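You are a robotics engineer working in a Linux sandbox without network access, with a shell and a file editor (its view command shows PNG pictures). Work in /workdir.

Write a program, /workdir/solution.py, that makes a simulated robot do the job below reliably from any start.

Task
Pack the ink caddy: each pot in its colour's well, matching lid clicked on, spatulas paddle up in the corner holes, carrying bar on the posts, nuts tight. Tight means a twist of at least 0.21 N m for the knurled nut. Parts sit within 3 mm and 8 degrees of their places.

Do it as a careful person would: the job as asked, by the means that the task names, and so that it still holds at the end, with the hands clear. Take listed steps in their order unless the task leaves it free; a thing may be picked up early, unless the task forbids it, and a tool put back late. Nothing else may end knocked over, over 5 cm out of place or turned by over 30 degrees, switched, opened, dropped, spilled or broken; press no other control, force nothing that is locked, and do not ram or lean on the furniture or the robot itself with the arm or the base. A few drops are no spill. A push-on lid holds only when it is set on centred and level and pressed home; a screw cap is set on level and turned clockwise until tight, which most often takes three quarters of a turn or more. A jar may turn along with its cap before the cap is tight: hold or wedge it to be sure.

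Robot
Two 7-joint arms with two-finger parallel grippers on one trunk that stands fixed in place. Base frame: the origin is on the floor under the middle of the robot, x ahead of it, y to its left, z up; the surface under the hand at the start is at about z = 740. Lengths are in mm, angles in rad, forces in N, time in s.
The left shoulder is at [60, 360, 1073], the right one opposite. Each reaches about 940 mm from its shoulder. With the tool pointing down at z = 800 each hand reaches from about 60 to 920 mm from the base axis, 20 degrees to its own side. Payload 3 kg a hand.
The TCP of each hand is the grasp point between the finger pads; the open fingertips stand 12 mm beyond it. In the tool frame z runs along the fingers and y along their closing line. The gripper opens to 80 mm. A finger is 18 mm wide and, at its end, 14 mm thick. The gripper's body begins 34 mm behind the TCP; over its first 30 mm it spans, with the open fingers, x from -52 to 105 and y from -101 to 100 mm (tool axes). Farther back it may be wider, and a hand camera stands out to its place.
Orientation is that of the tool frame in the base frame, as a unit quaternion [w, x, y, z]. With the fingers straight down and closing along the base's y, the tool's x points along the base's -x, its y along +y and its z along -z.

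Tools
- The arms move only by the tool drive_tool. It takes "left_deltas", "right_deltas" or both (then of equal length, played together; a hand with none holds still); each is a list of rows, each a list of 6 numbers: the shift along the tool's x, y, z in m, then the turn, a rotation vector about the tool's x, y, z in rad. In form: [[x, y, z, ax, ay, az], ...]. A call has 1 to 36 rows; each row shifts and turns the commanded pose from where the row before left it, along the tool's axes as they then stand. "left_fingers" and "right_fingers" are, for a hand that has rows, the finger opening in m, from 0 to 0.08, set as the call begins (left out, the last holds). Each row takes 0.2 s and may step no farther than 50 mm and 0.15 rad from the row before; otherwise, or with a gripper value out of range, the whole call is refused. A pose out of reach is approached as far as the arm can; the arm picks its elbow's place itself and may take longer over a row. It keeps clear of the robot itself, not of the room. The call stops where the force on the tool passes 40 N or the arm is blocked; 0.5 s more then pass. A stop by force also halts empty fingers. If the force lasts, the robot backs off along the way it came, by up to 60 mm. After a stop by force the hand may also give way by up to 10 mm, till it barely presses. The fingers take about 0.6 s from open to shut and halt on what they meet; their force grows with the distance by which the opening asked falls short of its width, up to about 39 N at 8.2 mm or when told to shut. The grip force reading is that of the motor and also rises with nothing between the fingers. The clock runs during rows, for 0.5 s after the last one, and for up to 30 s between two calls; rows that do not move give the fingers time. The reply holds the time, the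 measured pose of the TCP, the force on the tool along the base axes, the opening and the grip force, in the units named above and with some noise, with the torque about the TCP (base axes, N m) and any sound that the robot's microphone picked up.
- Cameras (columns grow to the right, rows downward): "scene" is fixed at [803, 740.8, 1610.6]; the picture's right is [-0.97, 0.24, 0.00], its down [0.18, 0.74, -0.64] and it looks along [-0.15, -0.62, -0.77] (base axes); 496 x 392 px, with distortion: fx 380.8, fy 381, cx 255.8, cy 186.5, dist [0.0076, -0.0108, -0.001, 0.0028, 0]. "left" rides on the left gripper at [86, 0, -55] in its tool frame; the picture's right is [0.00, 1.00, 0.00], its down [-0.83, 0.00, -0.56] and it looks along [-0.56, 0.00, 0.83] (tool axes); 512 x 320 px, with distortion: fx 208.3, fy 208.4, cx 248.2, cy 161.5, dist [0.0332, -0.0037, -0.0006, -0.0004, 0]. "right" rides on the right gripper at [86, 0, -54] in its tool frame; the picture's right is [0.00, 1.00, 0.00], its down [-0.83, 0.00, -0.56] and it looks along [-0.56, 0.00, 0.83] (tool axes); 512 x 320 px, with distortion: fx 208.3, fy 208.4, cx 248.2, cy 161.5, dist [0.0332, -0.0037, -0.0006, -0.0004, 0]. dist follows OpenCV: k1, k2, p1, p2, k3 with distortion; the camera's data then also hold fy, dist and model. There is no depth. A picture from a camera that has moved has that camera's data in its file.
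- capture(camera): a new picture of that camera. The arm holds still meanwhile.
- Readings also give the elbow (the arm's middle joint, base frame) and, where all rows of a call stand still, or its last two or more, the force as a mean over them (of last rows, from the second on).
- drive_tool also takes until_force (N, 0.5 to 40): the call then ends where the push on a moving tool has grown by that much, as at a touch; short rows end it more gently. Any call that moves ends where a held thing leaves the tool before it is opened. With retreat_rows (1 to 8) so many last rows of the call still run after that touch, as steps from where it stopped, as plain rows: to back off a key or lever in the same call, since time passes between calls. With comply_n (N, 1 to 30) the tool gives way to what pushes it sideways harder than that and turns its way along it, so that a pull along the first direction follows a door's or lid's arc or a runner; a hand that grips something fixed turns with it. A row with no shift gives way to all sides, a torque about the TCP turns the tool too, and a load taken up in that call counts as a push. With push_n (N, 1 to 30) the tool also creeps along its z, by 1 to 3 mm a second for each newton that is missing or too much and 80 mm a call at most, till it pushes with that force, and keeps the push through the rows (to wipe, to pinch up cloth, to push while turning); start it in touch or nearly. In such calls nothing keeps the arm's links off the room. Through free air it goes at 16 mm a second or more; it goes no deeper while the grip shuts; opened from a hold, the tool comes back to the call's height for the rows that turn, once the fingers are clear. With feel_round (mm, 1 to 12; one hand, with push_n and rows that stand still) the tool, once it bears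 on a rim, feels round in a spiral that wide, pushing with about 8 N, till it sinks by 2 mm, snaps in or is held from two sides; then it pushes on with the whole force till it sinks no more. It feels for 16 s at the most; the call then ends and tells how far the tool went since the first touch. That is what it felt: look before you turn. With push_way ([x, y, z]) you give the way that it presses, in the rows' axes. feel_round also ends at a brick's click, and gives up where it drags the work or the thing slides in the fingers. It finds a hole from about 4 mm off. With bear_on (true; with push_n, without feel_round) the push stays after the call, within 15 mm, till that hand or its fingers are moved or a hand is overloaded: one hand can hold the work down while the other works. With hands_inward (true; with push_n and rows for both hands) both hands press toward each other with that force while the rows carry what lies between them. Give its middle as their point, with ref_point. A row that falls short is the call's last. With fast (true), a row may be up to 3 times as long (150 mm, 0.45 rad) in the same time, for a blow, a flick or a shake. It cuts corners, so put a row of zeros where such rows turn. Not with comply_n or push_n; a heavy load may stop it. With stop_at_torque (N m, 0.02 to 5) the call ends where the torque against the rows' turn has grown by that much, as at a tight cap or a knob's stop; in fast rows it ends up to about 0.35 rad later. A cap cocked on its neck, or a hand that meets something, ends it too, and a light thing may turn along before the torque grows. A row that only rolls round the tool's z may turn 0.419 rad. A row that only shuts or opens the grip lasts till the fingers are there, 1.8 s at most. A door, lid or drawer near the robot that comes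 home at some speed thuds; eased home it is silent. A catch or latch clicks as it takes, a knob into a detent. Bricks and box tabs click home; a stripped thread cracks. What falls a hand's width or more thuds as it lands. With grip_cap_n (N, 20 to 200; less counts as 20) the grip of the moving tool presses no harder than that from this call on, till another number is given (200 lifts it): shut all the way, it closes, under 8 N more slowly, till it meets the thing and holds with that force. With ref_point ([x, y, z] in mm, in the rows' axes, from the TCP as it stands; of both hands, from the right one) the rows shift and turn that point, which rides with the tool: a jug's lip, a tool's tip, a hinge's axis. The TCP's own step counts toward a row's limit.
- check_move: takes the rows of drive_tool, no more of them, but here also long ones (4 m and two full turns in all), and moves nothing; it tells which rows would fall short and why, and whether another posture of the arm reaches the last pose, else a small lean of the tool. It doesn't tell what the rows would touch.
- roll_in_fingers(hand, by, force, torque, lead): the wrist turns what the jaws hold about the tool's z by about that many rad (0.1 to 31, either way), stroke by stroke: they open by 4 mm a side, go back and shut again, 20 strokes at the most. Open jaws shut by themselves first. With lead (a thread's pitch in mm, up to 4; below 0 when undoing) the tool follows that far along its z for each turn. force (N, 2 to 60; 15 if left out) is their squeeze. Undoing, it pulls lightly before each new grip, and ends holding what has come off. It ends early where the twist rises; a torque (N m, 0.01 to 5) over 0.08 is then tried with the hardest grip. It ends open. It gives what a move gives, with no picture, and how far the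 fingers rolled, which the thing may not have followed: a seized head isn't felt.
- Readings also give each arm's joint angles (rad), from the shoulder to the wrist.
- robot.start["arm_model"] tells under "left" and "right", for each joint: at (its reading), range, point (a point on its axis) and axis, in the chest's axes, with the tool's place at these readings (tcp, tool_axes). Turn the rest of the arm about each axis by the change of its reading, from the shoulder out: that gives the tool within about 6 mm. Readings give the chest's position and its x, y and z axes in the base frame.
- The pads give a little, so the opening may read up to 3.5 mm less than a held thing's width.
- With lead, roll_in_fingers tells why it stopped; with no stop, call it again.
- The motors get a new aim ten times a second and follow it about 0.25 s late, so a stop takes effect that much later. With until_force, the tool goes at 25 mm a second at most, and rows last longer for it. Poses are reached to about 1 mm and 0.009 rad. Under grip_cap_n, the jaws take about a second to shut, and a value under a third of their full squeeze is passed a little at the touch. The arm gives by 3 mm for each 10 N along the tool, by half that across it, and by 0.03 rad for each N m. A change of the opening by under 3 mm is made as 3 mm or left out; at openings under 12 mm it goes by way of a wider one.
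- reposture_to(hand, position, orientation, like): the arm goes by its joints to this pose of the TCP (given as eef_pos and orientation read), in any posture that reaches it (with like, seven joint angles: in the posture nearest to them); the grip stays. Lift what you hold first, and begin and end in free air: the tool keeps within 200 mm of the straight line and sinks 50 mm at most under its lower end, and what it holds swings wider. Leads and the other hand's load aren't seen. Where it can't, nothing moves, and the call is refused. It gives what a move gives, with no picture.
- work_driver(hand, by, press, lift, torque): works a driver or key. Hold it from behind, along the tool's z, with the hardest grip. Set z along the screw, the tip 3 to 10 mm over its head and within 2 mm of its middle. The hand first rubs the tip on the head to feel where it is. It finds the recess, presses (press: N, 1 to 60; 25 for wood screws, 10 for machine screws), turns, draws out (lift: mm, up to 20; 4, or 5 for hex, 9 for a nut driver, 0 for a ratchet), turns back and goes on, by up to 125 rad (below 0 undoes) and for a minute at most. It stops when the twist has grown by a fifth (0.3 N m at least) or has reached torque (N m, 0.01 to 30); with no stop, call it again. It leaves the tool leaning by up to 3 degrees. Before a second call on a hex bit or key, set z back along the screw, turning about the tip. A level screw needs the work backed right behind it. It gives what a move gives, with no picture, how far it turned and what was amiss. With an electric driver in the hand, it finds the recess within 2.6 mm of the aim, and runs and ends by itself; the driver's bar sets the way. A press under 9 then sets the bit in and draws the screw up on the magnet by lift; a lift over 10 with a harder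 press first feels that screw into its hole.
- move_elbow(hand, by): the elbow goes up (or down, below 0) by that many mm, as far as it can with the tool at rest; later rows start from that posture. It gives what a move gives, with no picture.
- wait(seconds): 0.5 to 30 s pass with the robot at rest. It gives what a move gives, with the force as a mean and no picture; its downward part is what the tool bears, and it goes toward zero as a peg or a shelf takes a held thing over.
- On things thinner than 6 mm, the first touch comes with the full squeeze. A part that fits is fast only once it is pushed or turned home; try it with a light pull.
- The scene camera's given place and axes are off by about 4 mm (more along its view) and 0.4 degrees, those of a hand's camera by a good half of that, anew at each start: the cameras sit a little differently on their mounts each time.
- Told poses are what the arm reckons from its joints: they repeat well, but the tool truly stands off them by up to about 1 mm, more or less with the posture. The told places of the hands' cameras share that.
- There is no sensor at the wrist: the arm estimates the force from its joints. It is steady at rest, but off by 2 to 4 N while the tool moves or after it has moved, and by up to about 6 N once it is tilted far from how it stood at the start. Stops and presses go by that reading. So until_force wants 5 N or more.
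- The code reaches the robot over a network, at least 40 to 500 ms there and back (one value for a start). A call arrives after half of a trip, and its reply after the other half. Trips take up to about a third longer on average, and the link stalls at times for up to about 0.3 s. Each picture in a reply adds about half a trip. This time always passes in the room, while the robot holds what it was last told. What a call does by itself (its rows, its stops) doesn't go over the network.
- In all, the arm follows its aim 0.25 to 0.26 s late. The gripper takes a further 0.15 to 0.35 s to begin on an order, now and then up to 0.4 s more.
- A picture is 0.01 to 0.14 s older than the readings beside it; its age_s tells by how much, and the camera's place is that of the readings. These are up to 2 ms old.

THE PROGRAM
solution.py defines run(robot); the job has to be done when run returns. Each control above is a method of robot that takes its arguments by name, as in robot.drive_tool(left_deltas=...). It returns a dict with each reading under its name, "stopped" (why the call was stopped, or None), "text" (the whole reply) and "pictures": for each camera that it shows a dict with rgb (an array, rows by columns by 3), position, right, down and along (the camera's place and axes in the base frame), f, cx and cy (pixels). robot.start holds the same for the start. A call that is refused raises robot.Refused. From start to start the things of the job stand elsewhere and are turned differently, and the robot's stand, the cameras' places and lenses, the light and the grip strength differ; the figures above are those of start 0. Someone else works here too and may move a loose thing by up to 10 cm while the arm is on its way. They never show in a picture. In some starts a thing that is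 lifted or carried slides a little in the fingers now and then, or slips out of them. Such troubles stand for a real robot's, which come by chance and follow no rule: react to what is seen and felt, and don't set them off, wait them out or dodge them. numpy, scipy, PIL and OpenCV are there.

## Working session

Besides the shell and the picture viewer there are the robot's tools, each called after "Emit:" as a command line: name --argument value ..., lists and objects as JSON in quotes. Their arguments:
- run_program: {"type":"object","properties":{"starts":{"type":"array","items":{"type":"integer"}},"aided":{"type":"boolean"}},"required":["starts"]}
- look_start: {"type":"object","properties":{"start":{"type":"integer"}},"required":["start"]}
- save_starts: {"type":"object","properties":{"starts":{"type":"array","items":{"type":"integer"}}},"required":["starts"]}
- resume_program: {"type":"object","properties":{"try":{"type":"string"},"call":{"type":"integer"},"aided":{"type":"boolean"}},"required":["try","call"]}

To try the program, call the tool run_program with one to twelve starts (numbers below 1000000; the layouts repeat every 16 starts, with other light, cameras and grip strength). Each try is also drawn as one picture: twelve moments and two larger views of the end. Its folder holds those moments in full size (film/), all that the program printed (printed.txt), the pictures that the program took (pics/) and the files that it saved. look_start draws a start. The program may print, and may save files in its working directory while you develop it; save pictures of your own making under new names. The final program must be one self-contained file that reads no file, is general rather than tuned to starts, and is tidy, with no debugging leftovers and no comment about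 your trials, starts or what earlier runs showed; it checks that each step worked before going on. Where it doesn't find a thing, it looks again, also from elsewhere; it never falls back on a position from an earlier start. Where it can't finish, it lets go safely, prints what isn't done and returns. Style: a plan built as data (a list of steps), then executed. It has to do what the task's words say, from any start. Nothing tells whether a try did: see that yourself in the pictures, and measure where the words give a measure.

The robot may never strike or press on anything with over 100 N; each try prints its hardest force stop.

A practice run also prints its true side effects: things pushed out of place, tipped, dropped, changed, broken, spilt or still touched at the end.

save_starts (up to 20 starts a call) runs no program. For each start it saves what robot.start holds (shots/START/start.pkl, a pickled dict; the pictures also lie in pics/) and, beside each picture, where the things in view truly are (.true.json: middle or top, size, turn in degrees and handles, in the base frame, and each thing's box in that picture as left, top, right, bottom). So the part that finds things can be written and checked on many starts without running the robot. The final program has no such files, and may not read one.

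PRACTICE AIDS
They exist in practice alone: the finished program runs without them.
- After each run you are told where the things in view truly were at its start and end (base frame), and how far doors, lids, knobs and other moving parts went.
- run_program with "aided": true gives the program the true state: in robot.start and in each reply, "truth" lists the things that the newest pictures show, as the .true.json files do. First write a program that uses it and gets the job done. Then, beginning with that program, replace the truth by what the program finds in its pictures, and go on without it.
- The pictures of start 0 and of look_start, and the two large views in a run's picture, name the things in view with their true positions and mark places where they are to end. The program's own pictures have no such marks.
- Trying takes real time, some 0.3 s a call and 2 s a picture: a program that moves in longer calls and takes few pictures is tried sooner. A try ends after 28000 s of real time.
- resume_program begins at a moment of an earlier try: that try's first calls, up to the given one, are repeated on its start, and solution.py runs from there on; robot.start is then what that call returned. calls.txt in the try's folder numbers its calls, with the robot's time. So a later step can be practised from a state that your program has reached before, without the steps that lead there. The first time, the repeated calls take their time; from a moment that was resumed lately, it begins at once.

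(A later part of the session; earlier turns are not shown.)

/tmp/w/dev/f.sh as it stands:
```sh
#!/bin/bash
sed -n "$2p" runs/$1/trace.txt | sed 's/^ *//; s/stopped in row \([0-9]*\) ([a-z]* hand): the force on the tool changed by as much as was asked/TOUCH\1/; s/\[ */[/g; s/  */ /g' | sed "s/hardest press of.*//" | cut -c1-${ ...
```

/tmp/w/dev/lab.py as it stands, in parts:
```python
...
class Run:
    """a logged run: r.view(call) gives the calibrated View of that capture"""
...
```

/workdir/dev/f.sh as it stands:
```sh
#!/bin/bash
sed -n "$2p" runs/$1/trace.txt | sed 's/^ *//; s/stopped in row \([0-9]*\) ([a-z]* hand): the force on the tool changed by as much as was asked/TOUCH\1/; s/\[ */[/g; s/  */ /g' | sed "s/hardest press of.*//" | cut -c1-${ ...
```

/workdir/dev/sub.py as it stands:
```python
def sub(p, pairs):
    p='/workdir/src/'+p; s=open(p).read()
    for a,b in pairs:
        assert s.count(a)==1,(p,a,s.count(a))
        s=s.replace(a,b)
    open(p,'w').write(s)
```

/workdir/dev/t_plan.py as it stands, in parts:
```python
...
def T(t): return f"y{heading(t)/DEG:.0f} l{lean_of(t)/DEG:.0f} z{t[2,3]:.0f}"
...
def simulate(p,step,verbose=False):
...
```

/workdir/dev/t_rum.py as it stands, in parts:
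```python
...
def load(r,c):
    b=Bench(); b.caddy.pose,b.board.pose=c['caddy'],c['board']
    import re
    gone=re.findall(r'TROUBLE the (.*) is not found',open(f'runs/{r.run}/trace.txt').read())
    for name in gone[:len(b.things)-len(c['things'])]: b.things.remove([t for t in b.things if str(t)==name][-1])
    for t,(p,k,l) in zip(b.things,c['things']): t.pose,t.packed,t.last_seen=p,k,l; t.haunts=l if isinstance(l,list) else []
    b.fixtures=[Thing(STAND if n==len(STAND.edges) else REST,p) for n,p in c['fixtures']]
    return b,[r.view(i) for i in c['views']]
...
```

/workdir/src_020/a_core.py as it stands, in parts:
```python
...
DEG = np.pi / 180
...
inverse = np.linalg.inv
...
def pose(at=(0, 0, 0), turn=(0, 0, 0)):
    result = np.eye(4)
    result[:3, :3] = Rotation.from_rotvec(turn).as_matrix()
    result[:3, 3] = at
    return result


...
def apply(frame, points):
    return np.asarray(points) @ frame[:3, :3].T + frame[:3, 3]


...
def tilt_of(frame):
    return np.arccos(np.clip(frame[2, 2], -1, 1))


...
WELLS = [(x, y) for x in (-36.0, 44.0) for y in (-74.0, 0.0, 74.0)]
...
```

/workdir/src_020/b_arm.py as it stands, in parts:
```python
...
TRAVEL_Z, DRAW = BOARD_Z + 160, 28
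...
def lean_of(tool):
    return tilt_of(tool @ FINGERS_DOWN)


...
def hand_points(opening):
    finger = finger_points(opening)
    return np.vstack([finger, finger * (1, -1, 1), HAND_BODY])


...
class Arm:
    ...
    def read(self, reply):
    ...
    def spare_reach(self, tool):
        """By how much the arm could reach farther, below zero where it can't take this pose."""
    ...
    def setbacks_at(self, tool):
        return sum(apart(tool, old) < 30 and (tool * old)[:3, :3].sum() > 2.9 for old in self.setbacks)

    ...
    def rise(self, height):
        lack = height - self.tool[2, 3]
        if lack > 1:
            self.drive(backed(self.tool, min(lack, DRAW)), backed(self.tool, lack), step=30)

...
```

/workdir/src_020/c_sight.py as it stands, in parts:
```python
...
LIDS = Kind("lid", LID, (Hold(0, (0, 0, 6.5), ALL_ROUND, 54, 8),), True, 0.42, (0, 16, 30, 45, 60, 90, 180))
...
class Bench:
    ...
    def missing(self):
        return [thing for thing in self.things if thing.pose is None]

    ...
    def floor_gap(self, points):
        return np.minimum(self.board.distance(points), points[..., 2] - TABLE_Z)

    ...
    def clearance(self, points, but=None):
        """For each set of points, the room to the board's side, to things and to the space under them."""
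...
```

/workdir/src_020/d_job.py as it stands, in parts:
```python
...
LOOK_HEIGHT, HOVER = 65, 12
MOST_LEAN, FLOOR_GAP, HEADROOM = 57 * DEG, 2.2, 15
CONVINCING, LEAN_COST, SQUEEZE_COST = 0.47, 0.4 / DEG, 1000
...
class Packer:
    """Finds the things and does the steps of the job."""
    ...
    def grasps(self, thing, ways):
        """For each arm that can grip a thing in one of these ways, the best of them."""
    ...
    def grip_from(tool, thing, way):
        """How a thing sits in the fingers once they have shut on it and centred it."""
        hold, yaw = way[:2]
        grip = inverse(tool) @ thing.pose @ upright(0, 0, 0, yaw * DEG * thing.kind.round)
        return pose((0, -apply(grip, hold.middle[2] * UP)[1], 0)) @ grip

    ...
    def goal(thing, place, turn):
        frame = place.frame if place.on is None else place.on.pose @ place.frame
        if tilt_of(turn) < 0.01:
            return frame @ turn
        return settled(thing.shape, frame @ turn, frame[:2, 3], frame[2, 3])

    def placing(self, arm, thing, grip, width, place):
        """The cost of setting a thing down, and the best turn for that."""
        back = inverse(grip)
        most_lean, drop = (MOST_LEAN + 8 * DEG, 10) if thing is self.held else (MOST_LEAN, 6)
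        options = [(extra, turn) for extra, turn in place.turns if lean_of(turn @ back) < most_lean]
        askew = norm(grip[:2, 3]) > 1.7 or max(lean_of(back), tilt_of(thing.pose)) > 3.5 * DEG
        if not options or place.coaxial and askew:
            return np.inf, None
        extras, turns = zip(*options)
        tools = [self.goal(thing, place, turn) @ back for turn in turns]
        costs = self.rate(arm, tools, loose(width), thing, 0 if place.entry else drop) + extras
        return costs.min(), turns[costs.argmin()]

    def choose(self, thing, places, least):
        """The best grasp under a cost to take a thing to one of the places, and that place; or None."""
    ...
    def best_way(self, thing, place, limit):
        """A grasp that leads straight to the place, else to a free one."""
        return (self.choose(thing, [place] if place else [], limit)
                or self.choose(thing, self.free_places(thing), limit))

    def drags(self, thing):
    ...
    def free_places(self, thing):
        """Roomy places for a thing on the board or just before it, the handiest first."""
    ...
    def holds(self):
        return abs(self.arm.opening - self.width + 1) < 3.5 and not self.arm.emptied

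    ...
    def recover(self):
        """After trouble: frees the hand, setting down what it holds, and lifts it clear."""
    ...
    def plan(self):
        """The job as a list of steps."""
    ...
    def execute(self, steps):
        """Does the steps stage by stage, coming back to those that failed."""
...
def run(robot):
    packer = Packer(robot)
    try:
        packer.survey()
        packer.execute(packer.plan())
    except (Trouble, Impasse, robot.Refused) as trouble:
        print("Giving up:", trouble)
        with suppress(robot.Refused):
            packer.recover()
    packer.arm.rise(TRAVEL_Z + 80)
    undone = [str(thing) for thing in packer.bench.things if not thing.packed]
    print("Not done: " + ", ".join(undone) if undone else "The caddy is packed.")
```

```bash
cd /workdir; cat dev/t_lying.py; cat dev/lab.py | head -60
```

```text
"""plans for every dropped thing that was found in the stored cases (found poses are cached)"""
exec(open('dev/t_plan.py').read().replace("__name__=='__main__'","False"))
exec(open('dev/t_rum.py').read().replace("__name__=='__main__'","False").replace("exec(open('dev/lab.py').read())",""))
cache=pickle.load(open('dev/found.pkl','rb')) if os.path.exists('dev/found.pkl') else {}
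for a in sys.argv[1:]:
    n,calls,what=a.split(':'); run=[x for x in sorted(os.listdir('runs')) if x.endswith('start'+n)][-1]; r=Run(run)
    for c in pickle.load(open(f'runs/{run}/cases.pkl','rb')):
        if str(c['call']) not in calls.split(','): continue
        b,views=load(r,c); t=[t for t in b.missing() if what in str(t) and t.last_seen is not None][-1]
        key=(run,c['call'],what)
        if key not in cache: cache[key]=b.rummage(t,views,c['at'],130,t.haunts[-4:])[0].pose; pickle.dump(cache,open('dev/found.pkl','wb'))
        t.pose=untwisted(cache[key]) if t.kind.round else cache[key]
        p=Packer(r.stub); p.bench=b; p.wells=dict(zip(['pink','black','green','blue','yellow','red'],WELLS))
        steps=[s for s in p.plan() if s.thing is t and (s.place or os.environ.get('ASIDE'))]; step=steps[0]
        if t.kind is SPATULAS:
            holes=[h for h in HOLES if not any(x.packed and norm(x.pose[:2,3]-apply(b.caddy.pose,(*h,0))[:2])<5 for x in b.all_of(SPATULAS))]
            step=step._replace(place=step.place._replace(frame=pose((*min(holes,key=lambda h:norm(apply(b.caddy.pose,(*h,0))-t.pose[:3,3])),FLOOR))))
        t0=time.time(); where=P(t.pose); print(n,c['call'],where,simulate(p,step)[0],f"{time.time()-t0:.0f}s",flush=True)
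        if os.environ.get('WHY'):
            t.pose=untwisted(cache[key]) if t.kind.round else cache[key]; rows={}
            for bound,ways in p.styles(t):
                hold=ways[0][0]
                for w in ways:
                    tool=p.grasp_tool(t,*w); pts=apply(tool,hand_points(loose(hold.width))); n_f=2*len(finger_points(loose(hold.width)))
                    room=b.clearance(pts[None],t)[0]; gap=b.floor_gap(pts).min(); cr=t.distance(apply(tool,HAND_BODY)).min(); sp=max(a.spare_reach(tool) for a in p.arms)
                    sc=min(room-2,gap-.7,cr-4,sp); k=(hold.middle,hold.width)
                    if sc>rows.get(k,(-99,))[0]: rows[k]=(sc,f"way{w[1:]} lean{lean_of(tool)/DEG:.0f} room {room:.1f} (fingers {b.clearance(pts[None,:n_f],t)[0]:.1f}) gap {gap:.1f} self {cr:.1f} spare {sp:.0f}")
            for k,v in rows.items(): print('    ',k,v[1])
            print('     places',len(p.free_places(t)))
import time,pickle,json,glob,sys,os
for _f in sorted(glob.glob('src/[a-z]_*.py')): exec(compile(open(_f).read(),_f,'exec'))
np.set_printoptions(precision=2,suppress=True,linewidth=220)
def truth(s):
    d={}
    for f in sorted(glob.glob(f'shots/{s%16}/pics/*.true.json')):
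        for t in json.load(open(f))['things']: d[(t['name'],tuple(t['centre']))]=t
    return list(d.values())
def true_caddy(s):
    b=[t for t in truth(s) if 'bar' in t['name']][0]['centre']; return upright(b[0]-132,b[1],BOARD_Z)
class Stub:
    def __init__(s,start): s.start=start
    def capture(s,camera): return s.next
def load_views(run):
    log=pickle.load(open(f'runs/{run}/log.pkl','rb')); st=Stub(log[0][2]); arms={h:Arm(st,h) for h in('left','right')}; out=[]
    for i,(n,kw,r) in enumerate(log):
        if n=='capture' and kw['camera']!='scene':
            st.next=r; a=arms[kw['camera']]; v=a.look(); v.side=a.side; v.i=i; v.tool=a.tool; v.opening=a.opening; out.append(v)
        elif n not in('capture','check_move'):
            for a in arms.values(): a.read(r)
    return log,arms,out
def draw(view,items,scale=3,crop=None,others=(),size=None):
    """items: (shape,pose)"""
    im=view.rgb[...,::-1].astype(np.uint8)
    if crop is not None:
        c=view.pixels(np.array(crop[0],float)); h=crop[1]*view.focal[0]/max(30,((crop[0]-view.eye)@view.camera[:3,2])); scale=(size or 300)/(2*h); o=c-h; W=H=size or 300
    else: o=np.zeros(2); H,W=[int(x*scale) for x in im.shape[:2]]
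    M=np.array([[scale,0,-o[0]*scale],[0,scale,-o[1]*scale]]); im=cv2.warpAffine(im,M,(W,H),flags=cv2.INTER_CUBIC)
    for sh,fr in items:
        P,T=view.outline(sh,fr,others)
        if len(P):
            for u in (view.pixels(P)-o)*scale: cv2.circle(im,(int(u[0]*16),int(u[1]*16)),14,(255,255,0),-1,cv2.LINE_AA,4)
    cv2.putText(im,str(getattr(view,'i','')),(3,13),0,0.45,(0,255,255),1)
    return im
def sheet(ims,cols,name='view/a.png'):
    ims=list(ims)
    while len(ims)%cols: ims.append(np.zeros_like(ims[0]))
    cv2.imwrite(name,np.vstack([np.hstack(ims[i:i+cols]) for i in range(0,len(ims),cols)]))
def old_views(run):
    log=pickle.load(open(f'runs/{run}/log.pkl','rb')); st=Stub(pickle.load(open('shots/6/start.pkl','rb'))); arms={h:Arm(st,h) for h in('left','right')}; he=pickle.load(open('dev/he.pkl','rb')); out={}
    for h,d in (('left',he[:6]),('right',he[6:])): arms[h].mount=pose(d[:3],d[3:]/1000)
    for i,l in enumerate(log):
        if l['cam']=='scene': continue
        a=arms[l['cam']]; a.read(l); st.next=l; v=a.look(); v.side=a.side; v.i=i; v.tool=a.tool; v.opening=a.opening; v.tag=l['tag']; out[i]=v
    return out
def survey_views(s):
    log,arms,views=load_views(f'008_start{s}')
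    for v,(i,h,m) in zip(views,pickle.load(open('dev/mounts.pkl','rb'))[s]): v.set_mount(m)
    return views
def pic(run,i,cam):
    f=f'runs/{run}/pics/{i:03d}_{cam}'; d=json.load(open(f+'.json')); d['rgb']=cv2.imread(f+'.png')[...,::-1]; return d
def raw_views(run,s):
    """views from the pics folder alone, with mounts calibrated anew"""
    start=pickle.load(open(f'shots/{s%16}/start.pkl','rb')); st=Stub(start); arms={h:Arm(st,h) for h in('left','right')}
    fs=sorted((int(os.path.basename(f).split('_')[0]),f.split('_')[-1][:-4]) for f in glob.glob(f'runs/{run}/pics/*.png') if 'scene' not in f)
    fs=[f for f in fs if f[0]]
    def get(i,opening=80):
        h=dict(fs)[i]; a=arms[h]; a.opening=opening; st.next={'pictures':{h:pic(run,i,h)}}; v=a.look(); v.i=i; v.side=h; v.tool=a.tool; return v
    cad={}
    for h,a in arms.items():
```

```bash
cd /workdir; cat dev/t_plan.py; sed -n 1,25p dev/t_rum.py; grep -n "rummage yellow lid" runs/020_start176/trace.txt | head -3;  grep -n "rummage red lid" runs/020_start174/trace.txt | head -3; nproc
```

```text
exec(open('dev/lab.py').read())
np.set_printoptions(precision=0)
def T(t): return f"y{heading(t)/DEG:.0f} l{lean_of(t)/DEG:.0f} z{t[2,3]:.0f}"
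def setup(s):
    st=Stub(pickle.load(open(f'shots/{s}/start.pkl','rb'))); p=Packer(st); b=p.bench; c=true_caddy(s); b.caddy.pose=c; b.board.pose=c@pose((-10,0,-12))
    p.wells=dict(zip(['pink','black','green','blue','yellow','red'],WELLS))
    for q in truth(s):
        n=q['name']; k=SPATULAS if 'spat' in n else POTS if 'pot' in n else LIDS if 'lid' in n else BARS
        t=[t for t in b.all_of(k) if t.pose is None and (t.colour or '') in n][0]; t.pose=upright(*q['centre'][:2],760 if k is BARS else 752); b.note_fixtures(t)
    b.all_of(LIDS)[5].pose=c@pose((60,-225,0)); b.all_of(NUTS)[0].pose=c@pose((-193,-40,-12))
    b.all_of(NUTS)[1].pose=settled(NUT,untwisted(pose(turn=(0,-np.pi/2 if s%2 else 23.5*DEG,0))),c[:2,3]+(-192,40),740)
    return p
def simulate(p,step,verbose=False):
    t=step.thing; line=str(t)[:3]+t.kind.name[0]; bad=False
    for n in range(5):
        ch=p.best_way(t,step.place,SQUEEZE_COST)
        if not ch and n<4:
            ds=[d for d in p.drags(t) if d.cost<SQUEEZE_COST]
            if ds: d=min(ds,key=lambda d:d.cost); line+=f" drag{d.arm.side[0]}{d.cost:.0f}{d.tool[:3,3]}{d.shift[:2]}"; t.pose=pose(d.shift)@t.pose; continue
        ch=ch or p.best_way(t,step.place,np.inf)
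        if not ch: return line+' NONE',9
        g,place=ch; p.arm=g.arm; g.arm.tool=g.tool; grip=p.grip_from(g.tool,t,g.way); cost,turn=p.placing(g.arm,t,grip,g.way[0].width,place); goal=p.goal(t,place,turn); tool=goal@inverse(grip); g.arm.tool=tool
        line+=f" {g.arm.side[0]}{g.cost+cost:.0f}"+(f"({g.way[0].middle[0] or g.way[0].middle[2]}{g.way[2:]} {T(g.tool)}>{T(tool)})" if lean_of(g.tool)>.01 or lean_of(tool)>.01 else '')+('' if place is step.place else f" via{goal[:3,3]}t{tilt_of(goal)/DEG:.0f}")
        t.pose=goal if tilt_of(goal)<.1 or tilt_of(goal)>1.13 else upright(*place.frame[:3,3],yaw_of(goal))
        if t.kind.round: t.pose=untwisted(t.pose)
        if place is step.place or not step.place: return line,n
        t.haunts+=[t.pose,t.pose]
    return line+' LOOP',9
if __name__=='__main__' and len(sys.argv)>1 and sys.argv[0].endswith('t_plan.py'):
  for s in map(int,sys.argv[1:]):
    p=setup(s); t0=time.time(); out=[simulate(p,step)[0] for step in p.plan() if step.stage<6]
    print(s,round(time.time()-t0),' | '.join(o for o in out if 'via' in o or 'NONE' in o or 'LOOP' in o or o.startswith(('car','spa')) and '(' in o))
"""t_rum.py RUN[:calls]...: the general search on stored cases; draws the best fit"""
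exec(open('dev/lab.py').read())
def P(f): return f"[{f[0,3]:.0f} {f[1,3]:.0f} {f[2,3]:.1f} t{tilt_of(f)/DEG:.0f}]"
def load(r,c):
    b=Bench(); b.caddy.pose,b.board.pose=c['caddy'],c['board']
    import re
    gone=re.findall(r'TROUBLE the (.*) is not found',open(f'runs/{r.run}/trace.txt').read())
    for name in gone[:len(b.things)-len(c['things'])]: b.things.remove([t for t in b.things if str(t)==name][-1])
    for t,(p,k,l) in zip(b.things,c['things']): t.pose,t.packed,t.last_seen=p,k,l; t.haunts=l if isinstance(l,list) else []
    b.fixtures=[Thing(STAND if n==len(STAND.edges) else REST,p) for n,p in c['fixtures']]
    return b,[r.view(i) for i in c['views']]
if __name__=='__main__' and sys.argv[0].endswith('t_rum.py'):
  ims=[]
  for a in sys.argv[1:]:
    run,*only=a.split(':'); r=Run(run)
    for c in pickle.load(open(f'runs/{run}/cases.pkl','rb')):
        if only and str(c['call']) not in only[0].split(','): continue
        b,views=load(r,c)
        for t in b.missing():
            if t.last_seen is None or (only and len(only)>1 and only[1] not in str(t)): continue
            at=c["at"]; t0=time.time(); fits=b.rummage(t,views,at,130,t.haunts[-4:])
            m=middle_of(t.shape,fits[0].pose); rest=[f for f in fits if norm(middle_of(t.shape,f.pose)-m)>15]
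            print(run[4:],c['call'],t,f"{time.time()-t0:.0f}s d{norm((m-at)[:2]):.0f}",P(fits[0].pose),' '.join(f"{f.support:.2f}" for f in fits[:3]),'| other',*[f"{f.support:.2f}" for f in rest[:2]])
            ims+=[draw(v,[(t.shape,fits[0].pose)],crop=(m,max(45,norm(np.ptp(t.shape.edges[:,0],axis=0))*.6)),size=170) for v in views[:3]]
  sheet(ims,9)
463:  rummage yellow lid #254 at [763.   73.6] mid [759.3  72.9 782.6] t180 0.84 0.83 0.81 | other 0.45
428:  rummage red lid #233 at [669.8 232.1] mid [583.4 214.4 757.9] t178 0.73 0.72 0.66 | other 0.43
482:  rummage red lid #267 at [361.8 114.8] mid [351.6  81.6 746.3] t180 0.77 0.76 0.30 | other 0.30
2
```

```bash
cd /workdir; cat > dev/t_flip.py <<'E'
exec(open('dev/t_plan.py').read().replace("__name__=='__main__'","False"))
exec(open('dev/t_rum.py').read().replace("__name__=='__main__'","False").replace("exec(open('dev/lab.py').read())",""))
r=Run('020_start176'); c=[c for c in pickle.load(open('runs/020_start176/cases.pkl','rb')) if c['call']==254][0]
b,views=load(r,c); t=[t for t in b.missing() if 'yellow lid'==str(t)][0]
t.pose=pose((470,-190,753),(0,np.pi,0)); p=Packer(r.stub); p.bench=b; t.haunts=[]
pl=p.free_places(t); print([x.frame[:3,3] for x in pl])
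hold=LIDS.holds[0]
for lean in (-148,-140,-132,-124,124,132,140,148):
    ways=[(hold,y,lean,0) for y in hold.yaws]
    for g in p.grasps(t,ways):
        grip=p.grip_from(g.tool,t,g.way)
        out=[p.placing(g.arm,t,grip,54,x) for x in pl[:4]]
        print(lean,g.arm.side,f"{g.cost:.0f}",T(g.tool),[(round(c_),round(tilt_of(u)/DEG)) if np.isfinite(c_) else None for c_,u in out])
        if lean in (-132,132) and g.arm.side=='right':
            back=inverse(grip)
            for e,turn in pl[0].turns:
                if abs(tilt_of(turn)/DEG-90)<1 and lean_of(turn@back)<MOST_LEAN:
                    tool=p.goal(t,pl[0],turn)@back; pts=apply(tool,hand_points(63))
                    print('     ',T(tool),f"spare {g.arm.spare_reach(tool):.0f} gap {b.floor_gap(pts).min():.1f} room {b.clearance(pts[None],t)[0]:.1f}")
E
python3 dev/t_flip.py 2>&1 | cut -c1-200
```

```text
[array([ 470., -189.,  740.]), array([ 500., -219.,  740.]), array([ 440., -219.,  740.]), array([ 500., -159.,  740.]), array([ 440., -159.,  740.]), array([ 469., -249.,  740.]), array([ 410., -189.
-148 right 13 y10 l32 z757 [(230, 180), (230, 180), (230, 180), (230, 180)]
-148 left 19 y0 l32 z757 [(230, 180), (231, 180), (230, 180), (231, 180)]
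-140 right 16 y10 l40 z757 [(233, 180), (233, 180), (233, 180), (233, 180)]
-140 left 22 y10 l40 z757 [(234, 180), (234, 180), (234, 180), (235, 180)]
-132 right 19 y10 l48 z757 [(236, 180), (237, 180), (236, 180), (238, 180)]
      y-0 l42 z767 spare -72 gap -8.1 room 20.0
      y20 l42 z767 spare -97 gap -8.1 room 20.0
      y40 l42 z767 spare -81 gap -8.1 room 20.0
      y60 l42 z767 spare -38 gap -8.1 room 20.0
      y80 l42 z767 spare 34 gap -8.1 room 20.0
      y100 l42 z767 spare 118 gap -8.1 room 20.0
      y120 l42 z767 spare 186 gap -8.1 room 15.3
      y140 l42 z767 spare 230 gap -8.1 room -5.2
      y160 l42 z767 spare 170 gap -8.1 room -5.2
      y180 l42 z767 spare 112 gap -8.1 room -5.2
      y-160 l42 z767 spare 53 gap -8.1 room -5.2
      y-140 l42 z767 spare -6 gap -8.1 room -5.2
      y-120 l42 z767 spare -64 gap -8.1 room 15.3
      y-100 l42 z767 spare -57 gap -8.1 room 8.5
      y-80 l42 z767 spare 3 gap -8.1 room 8.6
      y-60 l42 z767 spare 63 gap -8.1 room 20.0
      y-40 l42 z767 spare 57 gap -8.1 room 20.0
      y-20 l42 z767 spare -21 gap -8.1 room 20.0
-132 left 25 y20 l48 z757 [(237, 180), (238, 180), (237, 180), (237, 180)]
-124 right inf y0 l56 z757 [(123, 90), (123, 90), (123, 90), (123, 90)]
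-124 left inf y0 l56 z757 [(122, 90), (122, 90), (122, 90), (122, 90)]
124 right inf y0 l56 z757 [(122, 90), (122, 90), (122, 90), (122, 90)]
124 left inf y0 l56 z757 [(123, 90), (123, 90), (123, 90), (123, 90)]
132 right inf y0 l48 z757 [(125, 90), (125, 90), (125, 90), (125, 90)]
      y-0 l42 z767 spare 186 gap 12.0 room 20.0
      y20 l42 z767 spare 176 gap 12.0 room 20.0
      y40 l42 z767 spare 182 gap 12.0 room 20.0
      y60 l42 z767 spare 203 gap 12.0 room 20.0
      y80 l42 z767 spare 236 gap 12.0 room 20.0
      y100 l42 z767 spare 199 gap 12.0 room 20.0
      y120 l42 z767 spare 139 gap 12.0 room 20.0
      y140 l42 z767 spare 57 gap 12.0 room 20.0
      y160 l42 z767 spare -21 gap 12.0 room 20.0
      y180 l42 z767 spare -72 gap 12.0 room 20.0
      y-160 l42 z767 spare -97 gap 12.0 room 20.0
      y-140 l42 z767 spare -81 gap 12.0 room 20.0
      y-120 l42 z767 spare -69 gap 12.0 room 20.0
      y-100 l42 z767 spare -50 gap 12.0 room 20.0
      y-80 l42 z767 spare 11 gap 12.0 room 20.0
      y-60 l42 z767 spare 71 gap 12.0 room 20.0
      y-40 l42 z767 spare 130 gap 12.0 room 20.0
      y-20 l42 z767 spare 190 gap 12.0 room 20.0
132 left inf y0 l48 z757 [(126, 90), (126, 90), (126, 90), (126, 90)]
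140 right inf y0 l40 z757 [(128, 90), (128, 90), (128, 90), (129, 90)]
140 left inf y0 l40 z757 [(129, 90), (130, 90), (129, 90), (130, 90)]
148 right 14 y-30 l32 z757 [(231, 180), (230, 180), (231, 180), (230, 180)]
148 left 18 y-40 l32 z757 [(230, 180), (230, 180), (230, 180), (230, 180)]
```

```bash
cd /workdir; dev/f.sh 020_start169 927,1060 170 | grep -v -E 'capture|^caddy|^hunt' | head -75
```

```text
!! LOST spatula [765.1 147.6 790.0 y0.3 t0.1]
#542 t1098 l n1 [765.7 147.9 890.5 y-0.2 t0.3] F[-0.8, 2.0, 0.4] o27.0 fingers=0.027 
#543 t1100 l n3 [765.6 147.4 911.4 y-0.2 t0.3] F[-0.3, 0.4, 0.1] o27.0 
#544 t1101 l n5 [691.8 16.0 975.4 y-28.6 t2.9] F[-0.4, 0.0, 0.2] o79.7 fingers=0.08 
== seat spatula None
#546 t1104 l n10 [750.7 154.1 991.8 y38.1 t4.8] F[-1.0, 1.0, 0.6] o79.7 fingers=0.08 
#548 t1107 l n14 [749.6 152.1 991.0 y-61.8 t3.9] F[-0.3, 0.6, 0.3] o79.7 fingers=0.08 
#550 t1111 l n14 [749.3 152.3 992.1 y-161.8 t9.9] F[-0.5, 1.9, 1.4] o79.7 fingers=0.08 
rummage spatula #547 at [765.1 147.7] mid [718.5 174. 778.5] t69 0.69 0.52 0.33 | other 0.33
follow_up
#552 t1126 l n8 [717.5 174.4 912.0 y-110.7 t5.9] F[-0.5, 1.6, 1.2] o79.7 fingers=0.08 
#554 t1130 l n14 [718.8 174.8 911.3 y-15.4 t6.2] F[-0.4, 1.7, 0.4] o79.7 fingers=0.08 
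#556 t1133 l n13 [718.1 174.0 911.4 y74.1 t5.8] F[-1.1, 1.7, 1.2] o79.7 fingers=0.08 
closer spatula #553 at [718.5 174. ] mid [718.6 173.8 779.4] t69 0.67 0.54 0.42 | other 0.34
pinned spatula [708.1 227.0 757.9 y-139.3 t68.9] 0.67
#558 t1150 l n22 [715.6 191.7 911.9 y-79.2 t27.2] F[0.0, 2.5, 0.5] o37.8 fingers=0.038 
#559 t1154 l n8 [715.3 190.7 843.2 y-78.6 t26.9] F[-0.9, 2.0, 1.5] o37.8 force=12 
measure spatula [708.0 226.6 757.6 y-139.5 t68.6] d[-0.1 -0.4 -0.2] s0.73 n131
pick spatula left cost 39.3 (0, 0, 40) (0, -96, 0) [715.3 190.1 778.2 y-78.7 t27.4]
#561 t1155 l n1 [714.7 190.6 827.7 y-78.6 t27.3] F[0.1, 2.4, 1.9] o25.7 fingers=0.026 
#562 t1158 l n15 [715.4 190.0 778.0 y-78.6 t27.3] F[-1.1, -0.4, 0.4] o25.7 force=7 
#563 t1160 l n1 [715.4 190.1 777.9 y-78.6 t27.8] F[-1.1, 0.0, 1.0] o10.8 n=60 fingers=0 
set_down [571.6 219.8 752.0 y-0.0 t0.0]
#564 t1161 l n5 [714.6 190.1 879.5 y-78.6 t27.7] F[-0.9, 1.1, 0.8] o10.8 
#565 t1164 l n7 [569.4 236.4 800.4 y-79.9 t6.4] F[-0.8, 1.0, 0.1] o10.8 
#566 t1165 l n4 [568.4 235.8 777.6 y-79.9 t6.5] F[0.2, 1.7, 1.1] o10.8 force=12 
grip spatula d[-0.1 0. -0. ] r[-0. -0.1 0.4] foot[42.8 0.4 0.3] s 0.46 0.48 0.40 0.34 66
#568 t1166 l n1 [569.7 234.9 777.9 y-79.8 t5.8] F[-0.5, 2.0, 1.5] o10.8 
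#569 t1168 l n8 [569.6 235.5 765.0 y-79.8 t6.0] F[-0.4, 0.4, 1.8] o10.8 force=7 TOUCH7
inserted d[0.9 -0.6 0. ]
#570 t1169 l n1 [569.5 235.5 765.0 y-79.4 t6.1] F[-0.1, 0.8, 1.2] o25.7 fingers=0.026 
#571 t1171 l n7 [569.6 235.6 829.8 y-79.4 t6.0] F[-1.0, 2.0, 0.5] o25.7 
measure spatula [566.3 287.9 763.0 y-141.5 t92.1] d[4.5 10.6 2.1] s0.31 n130
confirmed
#573 t1176 l n11 [569.0 227.1 910.8 y-78.3 t37.4] F[-0.5, 2.3, 1.7] o37.8 fingers=0.038 
#574 t1180 l n9 [569.4 225.2 837.2 y-77.8 t37.4] F[0.1, 2.4, 1.8] o37.8 force=12 
measure spatula [565.7 292.1 760.4 y-139.2 t89.6] d[-0.7 4.2 -2.5] s0.34 n129
pick spatula left cost 33.6 (0, 0, 62) (10, -56, 0) [573.1 230.5 773.2 y-78.0 t34.9]
#576 t1181 l n1 [568.1 229.1 822.3 y-77.9 t34.9] F[-0.3, 2.1, 0.5] o25.7 fingers=0.026 
#577 t1185 l n15 [571.4 230.1 780.2 y-77.9 t34.8] F[-0.6, 1.9, 2.7] o25.7 force=7 TOUCH15
!! TROUBLE the hand met something above the spatula
recover
#578 t1186 l n1 [571.5 230.4 780.3 y-77.8 t34.8] F[-0.4, 2.1, 2.4] o25.7 
#579 t1187 l n1 [571.5 230.4 780.4 y-77.8 t34.8] F[-0.4, 2.5, 2.0] o30.7 fingers=0.0307 
#580 t1188 l n7 [566.2 229.7 910.9 y-77.8 t34.6] F[-0.3, 2.1, 1.7] o30.7 
#581 t1191 l n9 [690.2 12.5 974.5 y-28.9 t2.8] F[-0.1, 1.1, 0.5] o80.0 fingers=0.08 
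== seat spatula [565.7 292.1 760.4 y-139.2 t89.6]
#583 t1195 l n9 [569.2 231.1 912.2 y-77.9 t38.8] F[-0.3, 2.4, 2.5] o38.1 fingers=0.038 
#584 t1199 l n9 [568.8 230.0 837.8 y-77.8 t38.8] F[0.0, 2.7, 2.0] o38.1 force=12 
measure spatula [564.0 293.2 757.3 y-141.0 t86.6] d[-1.7 1. -3.1] s0.32 n129
pick spatula left cost 76.9 (0, 0, 62) (10, -52, 0) [570.8 231.6 773.4 y-78.0 t35.8]
#586 t1200 l n1 [566.1 230.1 822.3 y-77.5 t35.8] F[-0.2, 2.2, 1.7] o26.0 fingers=0.026 
#587 t1204 l n15 [569.9 231.5 780.6 y-78.0 t35.7] F[0.3, 2.0, 3.0] o26.0 force=7 TOUCH14
!! TROUBLE the hand met something above the spatula
recover
#588 t1204 l n1 [569.8 231.6 780.6 y-78.0 t35.7] F[0.3, 1.9, 2.8] o26.0 
#589 t1205 l n1 [569.8 231.6 780.6 y-78.0 t35.7] F[0.2, 2.2, 2.0] o31.0 fingers=0.031 
#590 t1207 l n7 [564.0 230.7 910.9 y-78.0 t35.7] F[0.5, 2.5, 2.6] o31.0 
#591 t1210 l n9 [692.3 15.6 976.5 y-28.7 t2.8] F[-1.1, 1.5, 0.7] o80.0 fingers=0.08 
== seat spatula [564.0 293.2 757.3 y-141.0 t86.6]
#593 t1216 l n10 [580.1 231.7 911.5 y-84.9 t32.1] F[-0.1, 1.1, 2.2] o38.1 fingers=0.038 
#594 t1219 l n9 [579.8 232.4 837.6 y-85.0 t31.6] F[-0.8, 0.8, 2.7] o38.1 force=12 
measure spatula [551.9 283.6 755.3 y-136.9 t84.6] d[-12.1 -9.6 -2. ] s0.45 n128
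#596 t1224 l n9 [556.4 222.8 910.3 y-72.8 t53.1] F[-0.1, 2.6, 1.7] o38.1 fingers=0.038 
#597 t1228 l n9 [557.1 221.9 838.0 y-72.8 t53.5] F[0.4, 3.0, 3.5] o38.1 force=12 
measure spatula [561.1 286.3 755.6 y-132.8 t84.8] d[9.2 2.7 0.2] s0.32 n106
pick spatula left cost 40.6 (0, 0, 62) (10, -32, 0) [570.6 225.2 773.0 y-73.4 t53.4]
#599 t1229 l n1 [566.0 224.1 821.1 y-73.3 t53.5] F[-0.4, 1.2, 2.3] o26.0 fingers=0.026 
#600 t1232 l n15 [570.6 224.6 772.2 y-73.8 t53.1] F[0.9, 2.1, 3.1] o26.0 force=7 
#601 t1234 l n1 [570.6 224.7 772.2 y-73.8 t53.1] F[0.8, 2.1, 3.1] o9.9 n=60 fingers=0 
set_down [62.0 136.0 6.0 y0.0 t0.0]
#602 t1235 l n3 [570.5 224.8 826.6 y-73.9 t53.0] F[0.8, 1.3, 1.6] o9.9 
#603 t1239 l n16 [769.6 156.0 855.9 y-117.2 t32.2] F[-0.2, 0.9, 1.3] o9.9 
#604 t1240 l n1 [768.7 157.1 850.4 y-117.1 t31.9] F[-0.3, 0.7, 0.6] o9.9 force=12 
grip spatula d[8.9 0.1 -0.7] r[-0.2 2.2 0.3] foot[35.1 0.3 58.4] s 0.08 0.27 0.27 0.30 50
```

```bash
cd /workdir; dev/f.sh 020_start171 734,822 170 | grep -v -E 'capture|^caddy|^hunt' | head -60
```

```text
!! LOST spatula [588.2 -80.8 765.4 y0.2 t0.3]
#423 t974 r n1 [590.7 -81.1 868.6 y180.0 t0.3] F[0.2, -0.8, 1.1] o27.1 fingers=0.0271 
#424 t975 r n3 [590.9 -81.7 912.7 y180.0 t0.3] F[0.3, -1.1, 1.2] o27.1 
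#425 t982 r n29 [400.0 -559.8 1051.3 y-30.1 t0.4] F[0.5, 1.2, 0.4] o27.1 
#426 t986 l n13 [697.8 107.6 975.4 y-21.4 t6.0] F[0.0, 1.5, 0.8] o79.8 fingers=0.08 
== seat spatula None
#428 t988 l n6 [587.6 -80.0 992.3 y15.4 t6.0] F[3.7, 1.2, -1.2] o79.8 fingers=0.08 
#430 t992 l n14 [587.1 -80.1 992.5 y-85.2 t5.7] F[0.5, 1.4, -1.5] o79.8 fingers=0.08 
#432 t996 l n14 [587.3 -80.3 992.6 y175.3 t6.2] F[0.6, 1.4, 0.0] o79.8 fingers=0.08 
measure nut [549.7 -12.3 751.9 y0.0 t0.0] d[1.9 0.5 0. ] s0.63 n203
measure nut [521.2 90.4 755.0 y177.0 t91.7] d[0.8 0.3 0.5] s0.47 n54
rummage spatula #429 at [588.2 -80.6] mid [590.8 -59.1 762.4] t92 0.56 0.41 0.31 | other 0.41
follow_up
#434 t1012 l n8 [591.0 -59.3 911.5 y-133.3 t5.6] F[0.2, 2.0, -1.2] o79.8 fingers=0.08 
#436 t1016 l n14 [590.3 -58.9 911.6 y-38.4 t5.9] F[2.0, 0.8, -1.8] o79.8 fingers=0.08 
#438 t1020 l n13 [590.0 -60.1 912.2 y51.9 t5.7] F[0.2, 0.7, -1.0] o79.8 fingers=0.08 
closer spatula #435 at [590.8 -59.1] mid [591.9 -59.1 758.4] t90 0.61 0.60 0.35 | other 0.31
pinned spatula [587.1 -117.5 758.4 y80.3 t89.7] 0.61
#440 t1032 l n15 [401.0 560.7 1048.7 y29.8 t0.5] F[1.4, 0.8, -0.8] o79.8 
#441 t1036 r n17 [591.1 -55.1 914.0 y86.8 t33.4] F[1.2, -0.8, 1.4] o38.0 fingers=0.038 
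#442 t1040 r n9 [591.9 -55.9 835.6 y86.6 t33.6] F[0.5, -0.2, 1.1] o38.0 force=12 
measure spatula [585.6 -117.3 759.7 y84.8 t90.9] d[-1.5 0.1 1.3] s0.72 n116
pick spatula right cost 164.1 (0, 0, 62) (0, -56, 0) [588.9 -55.4 769.5 y86.9 t34.9]
#444 t1042 r n1 [590.4 -56.1 819.8 y87.1 t34.9] F[2.7, -0.3, 2.3] o26.0 fingers=0.026 
#445 t1046 r n15 [590.0 -56.3 774.5 y87.0 t34.8] F[-0.8, -0.6, 2.5] o26.0 force=7 TOUCH15
!! TROUBLE the hand met something above the spatula
recover
#446 t1048 r n1 [590.1 -56.3 774.5 y87.0 t34.8] F[-2.1, -2.2, 3.2] o25.8 
#447 t1049 r n1 [589.7 -56.0 774.6 y86.9 t34.7] F[-2.3, -2.8, 3.5] o30.7 fingers=0.0308 
#448 t1051 r n7 [589.7 -55.2 912.5 y87.0 t34.8] F[0.8, -1.7, 0.6] o30.9 
#449 t1053 r n5 [589.7 -55.3 972.9 y87.0 t34.8] F[0.1, 0.9, -1.0] o30.9 
#450 t1057 r n14 [500.7 -338.7 1120.9 y0.1 t0.3] F[-0.7, 1.2, -0.2] o30.9 
#451 t1059 r n0 [500.0 -339.6 1120.0 y0.1 t0.2] F[0.7, -0.9, 1.4] o30.9 
#452 t1062 r n7 [400.3 -560.8 1051.3 y-30.3 t0.3] F[-0.4, 1.2, 1.2] o30.9 
#453 t1066 l n13 [702.9 111.8 976.6 y-21.2 t6.0] F[1.6, 3.0, -0.3] o79.8 fingers=0.08 
== seat spatula [585.6 -117.3 759.7 y84.8 t90.9]
#455 t1073 l n13 [399.8 558.7 1047.9 y30.1 t0.1] F[1.8, 3.2, -1.4] o79.8 
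#456 t1077 r n17 [589.5 -54.8 913.0 y87.0 t34.8] F[0.3, 0.1, 0.6] o37.8 fingers=0.038 
#457 t1081 r n9 [590.3 -55.6 834.8 y87.0 t34.7] F[1.5, -1.7, 1.6] o37.8 force=12 
measure spatula [585.6 -117.1 760.6 y86.9 t91.7] d[0. 0.2 1. ] s0.77 n117
pick spatula right cost 221.8 (0, 0, 62) (0, -56, 0) [589.2 -55.3 769.6 y86.7 t35.7]
#459 t1083 r n1 [590.0 -55.7 820.3 y86.8 t35.4] F[0.2, -0.8, 0.6] o25.8 fingers=0.026 
#460 t1088 r n15 [590.8 -56.6 773.8 y86.6 t36.1] F[1.3, 0.4, -0.7] o25.8 force=7 TOUCH15
!! TROUBLE the hand met something above the spatula
recover
#461 t1088 r n1 [590.7 -56.5 773.8 y86.5 t36.2] F[2.0, -1.7, -0.3] o25.8 
#462 t1090 r n1 [589.8 -56.2 773.9 y86.3 t36.2] F[-0.2, -1.9, 0.5] o30.7 fingers=0.0308 
#463 t1092 r n7 [590.1 -56.4 912.4 y86.4 t36.1] F[1.3, 0.2, 0.4] o30.9 
#464 t1096 r n17 [401.6 -560.7 1049.9 y-30.1 t0.3] F[0.6, 0.4, 0.2] o30.9 
#465 t1101 l n13 [701.1 111.5 977.0 y-21.2 t6.0] F[2.3, 2.0, -0.2] o79.8 fingers=0.08 
== seat spatula [585.6 -117.1 760.6 y86.9 t91.7]
#467 t1107 l n13 [398.6 559.3 1051.2 y29.8 t0.4] F[2.4, 2.3, -0.2] o79.8 
#468 t1111 r n17 [588.6 -55.6 910.9 y86.9 t36.0] F[1.1, -1.3, 2.3] o37.8 fingers=0.038 
#469 t1115 r n9 [590.2 -55.1 834.6 y86.7 t35.5] F[2.7, -1.3, 0.9] o37.8 force=12 
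measure spatula [585.5 -117.4 760.7 y87.6 t91.8] d[-0. -0.3 0.1] s0.78 n117
pick spatula right cost 263.4 (0, 0, 62) (0, -56, 0) [589.0 -55.5 769.6 y86.8 t35.8]
#471 t1118 r n1 [589.9 -55.9 819.7 y86.5 t35.8] F[0.3, -1.3, 1.5] o25.8 fingers=0.026 
#472 t1122 r n15 [591.0 -56.4 774.2 y86.7 t35.6] F[-0.2, -0.5, 1.1] o25.8 force=7 TOUCH15
!! TROUBLE the hand met something above the spatula
recover
```

```bash
cd /workdir; python3 - <<'E'
exec(open('/workdir/dev/sub.py').read())
sub('d_job.py',[
("MOST_LEAN, FLOOR_GAP, HEADROOM = 57 * DEG, 2.2, 15","MOST_LEAN, FLOOR_GAP, HEADROOM = 58.5 * DEG, 2.2, 15"),
("most_lean, drop = (MOST_LEAN + 8 * DEG, 10) if","most_lean, drop = (MOST_LEAN + 7 * DEG, 10) if"),
('''        """A grasp that leads straight to the place, else to a free one."""
        return (self.choose(thing, [place] if place else [], limit)
                or self.choose(thing, self.free_places(thing), limit))
''','''        """A grasp that leads straight to the place and has not failed before, else one to a free place."""
        direct = self.choose(thing, [place] if place else [], limit)
        if direct and not direct[0].arm.setbacks_at(direct[0].tool):
            return direct
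        return self.choose(thing, self.free_places(thing), limit) or direct
'''),
('''        packer.execute(packer.plan())
    except (Trouble, Impasse, robot.Refused) as trouble:
        print("Giving up:", trouble)
        with suppress(robot.Refused):
            packer.recover()
    packer.arm.rise(TRAVEL_Z + 80)
    undone = [str(thing) for thing in packer.bench.things if not thing.packed]
    print("Not done: " + ", ".join(undone) if undone else "The caddy is packed.")
''','''        packer.execute(packer.plan())
        print("The caddy is packed.")
    except (Trouble, Impasse, robot.Refused) as trouble:
        with suppress(robot.Refused):
            packer.recover()
        undone = [str(thing) for thing in packer.bench.things if not thing.packed]
        print(f"Not done, because {trouble}. Still to be packed: {', '.join(undone) or 'nothing'}.")
    packer.arm.rise(TRAVEL_Z + 80)
'''),
])
E
cat >> dev/t_flip.py <<'E'
print('-----')
p.wells=dict(zip(['pink','black','green','blue','yellow','red'],WELLS))
step=[s for s in p.plan() if s.thing is t][0]
for at in ((470,-190,753),(410,-100,753),(450,300,753),(680,-100,765),(760,-330,765),(620,380,765)):
    t.pose=pose(at,(0,np.pi,0)); t.haunts=[]; t0=time.time(); print(at,simulate(p,step)[0],round(time.time()-t0))
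E
python3 dev/t_flip.py 2>&1 | sed -n '/-----/,$p' | cut -c1-260; awk 'length>110 {print FILENAME":"FNR": "length}' src/*.py
```

```text
-----
(470, -190, 753) yell r145(6.5(148, 0) y-30 l32 z757>y-40 l58 z767) via[ 475. -193.  767.]t90 r172(6.5(-32, 0) y140 l58 z775>y-0 l32 z807) 16
(410, -100, 753) yell r144(6.5(148, 0) y-20 l32 z757>y-20 l58 z767) via[ 416. -101.  767.]t90 r176(6.5(-32, 0) y160 l58 z775>y-0 l32 z807) 15
(450, 300, 753) yell r148(6.5(148, 0) y60 l32 z757>y-160 l58 z767) via[419. 319. 767.]t90 l168(6.5(-32, 0) y20 l58 z775>y-0 l32 z807) 12
(680, -100, 765) yell l152(6.5(148, 0) y50 l32 z769>y-140 l58 z767) via[ 495. -163.  767.]t90 l205(6.5(-36, 0) y30 l56 z774>y-110 l36 z807) 20
(760, -330, 765) yell r150(6.5(148, 0) y120 l32 z769>y120 l58 z767) via[ 496. -274.  767.]t90 r170(6.5(-32, 0) y-60 l58 z775>y-0 l32 z807) 8
(620, 380, 765) yell l151(6.5(144, 0) y-40 l36 z769>y-0 l54 z767) via[432. 321. 767.]t90 r178(6.5(-32, 0) y180 l58 z775>y-0 l32 z807) 10
src/a_core.py:183: 113
src/c_sight.py:29: 112
src/c_sight.py:200: 111
src/c_sight.py:426: 114
src/d_job.py:120: 113
src/d_job.py:209: 120
src/d_job.py:331: 115
src/d_job.py:338: 114
src/d_job.py:608: 112
src/d_job.py:642: 120
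src/d_job.py:646: 116
```

```bash
cd /workdir; grep -n "MOST_LEAN" src/d_job.py | head; tail -16 src/d_job.py; awk 'length>110 {print FILENAME":"FNR": "$0}' src/*.py
```

```text
17:MOST_LEAN, FLOOR_GAP, HEADROOM = 58.5 * DEG, 2.2, 15
227:                ways = [(hold, yaw, lean, roll) for yaw, slant in slants.items() if slant < MOST_LEAN]
258:        most_lean, drop = (MOST_LEAN + 7 * DEG, 10) if thing is self.held else (MOST_LEAN, 6)
            if pending and pending[0].place:
                raise next(filter(None, troubles))


def run(robot):
    packer = Packer(robot)
    try:
        packer.survey()
        packer.execute(packer.plan())
        print("The caddy is packed.")
    except (Trouble, Impasse, robot.Refused) as trouble:
        with suppress(robot.Refused):
            packer.recover()
        undone = [str(thing) for thing in packer.bench.things if not thing.packed]
        print(f"Not done, because {trouble}. Still to be packed: {', '.join(undone) or 'nothing'}.")
    packer.arm.rise(TRAVEL_Z + 80)
src/a_core.py:183:         return [centre + half * signs for centre, half, _ in self.solids for signs in product((-1, 1), repeat=3)]
src/c_sight.py:29:          NUTS: [Shape().ring(10, 16), Shape().ring(6.5, 0, face=-1), Shape().ring(14.8, 10, face=0, wall=True)],
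src/c_sight.py:200:         room = np.where(points[..., 2] < BOARD_Z - 3, self.board.distance(points), 20).min(axis=-1, initial=20)
src/c_sight.py:426:             ahead = np.min([ahead] + [np.roll(ahead, step, (0, 1)) + norm(step) * cost for step in steps], axis=0)
src/d_job.py:120:         self.use(min(self.arms, key=lambda arm: max(norm((at - arm.shoulder)[:2]), 720) + (arm is not self.arm)))
src/d_job.py:209:         tool = hold_frame(thing, hold) @ upright(0, 0, 0, yaw * DEG) @ tool_pose(hold.middle, 0, lean * DEG, roll * DEG)
src/d_job.py:331:             ranked += [(norm(spot[:2] - thing.pose[:2, 3]) + 360 * (1 - free / wanted), upright(*spot[:2], z, yaw))
src/d_job.py:338:                   if kind is SPATULAS and stand.shape is STAND and bench.around(stand.pose[:3, 3], 20) == [stand]]
src/d_job.py:608:             found = max((bench.refine(spatula, lean, views) for lean in leans), key=lambda found: found.support)
src/d_job.py:642:         spatulas = [(spatula, socket(hole, FLOOR, DECK, LENGTHWISE_FIRST)) for spatula, hole in paired(SPATULAS, HOLES)]
src/d_job.py:646:             *[Step(2, self.click_on, lid, Place(pot, pose(LID_SEAT * UP), 8, ANY_WAY)) for pot, lid in pairs[::-1]],
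```

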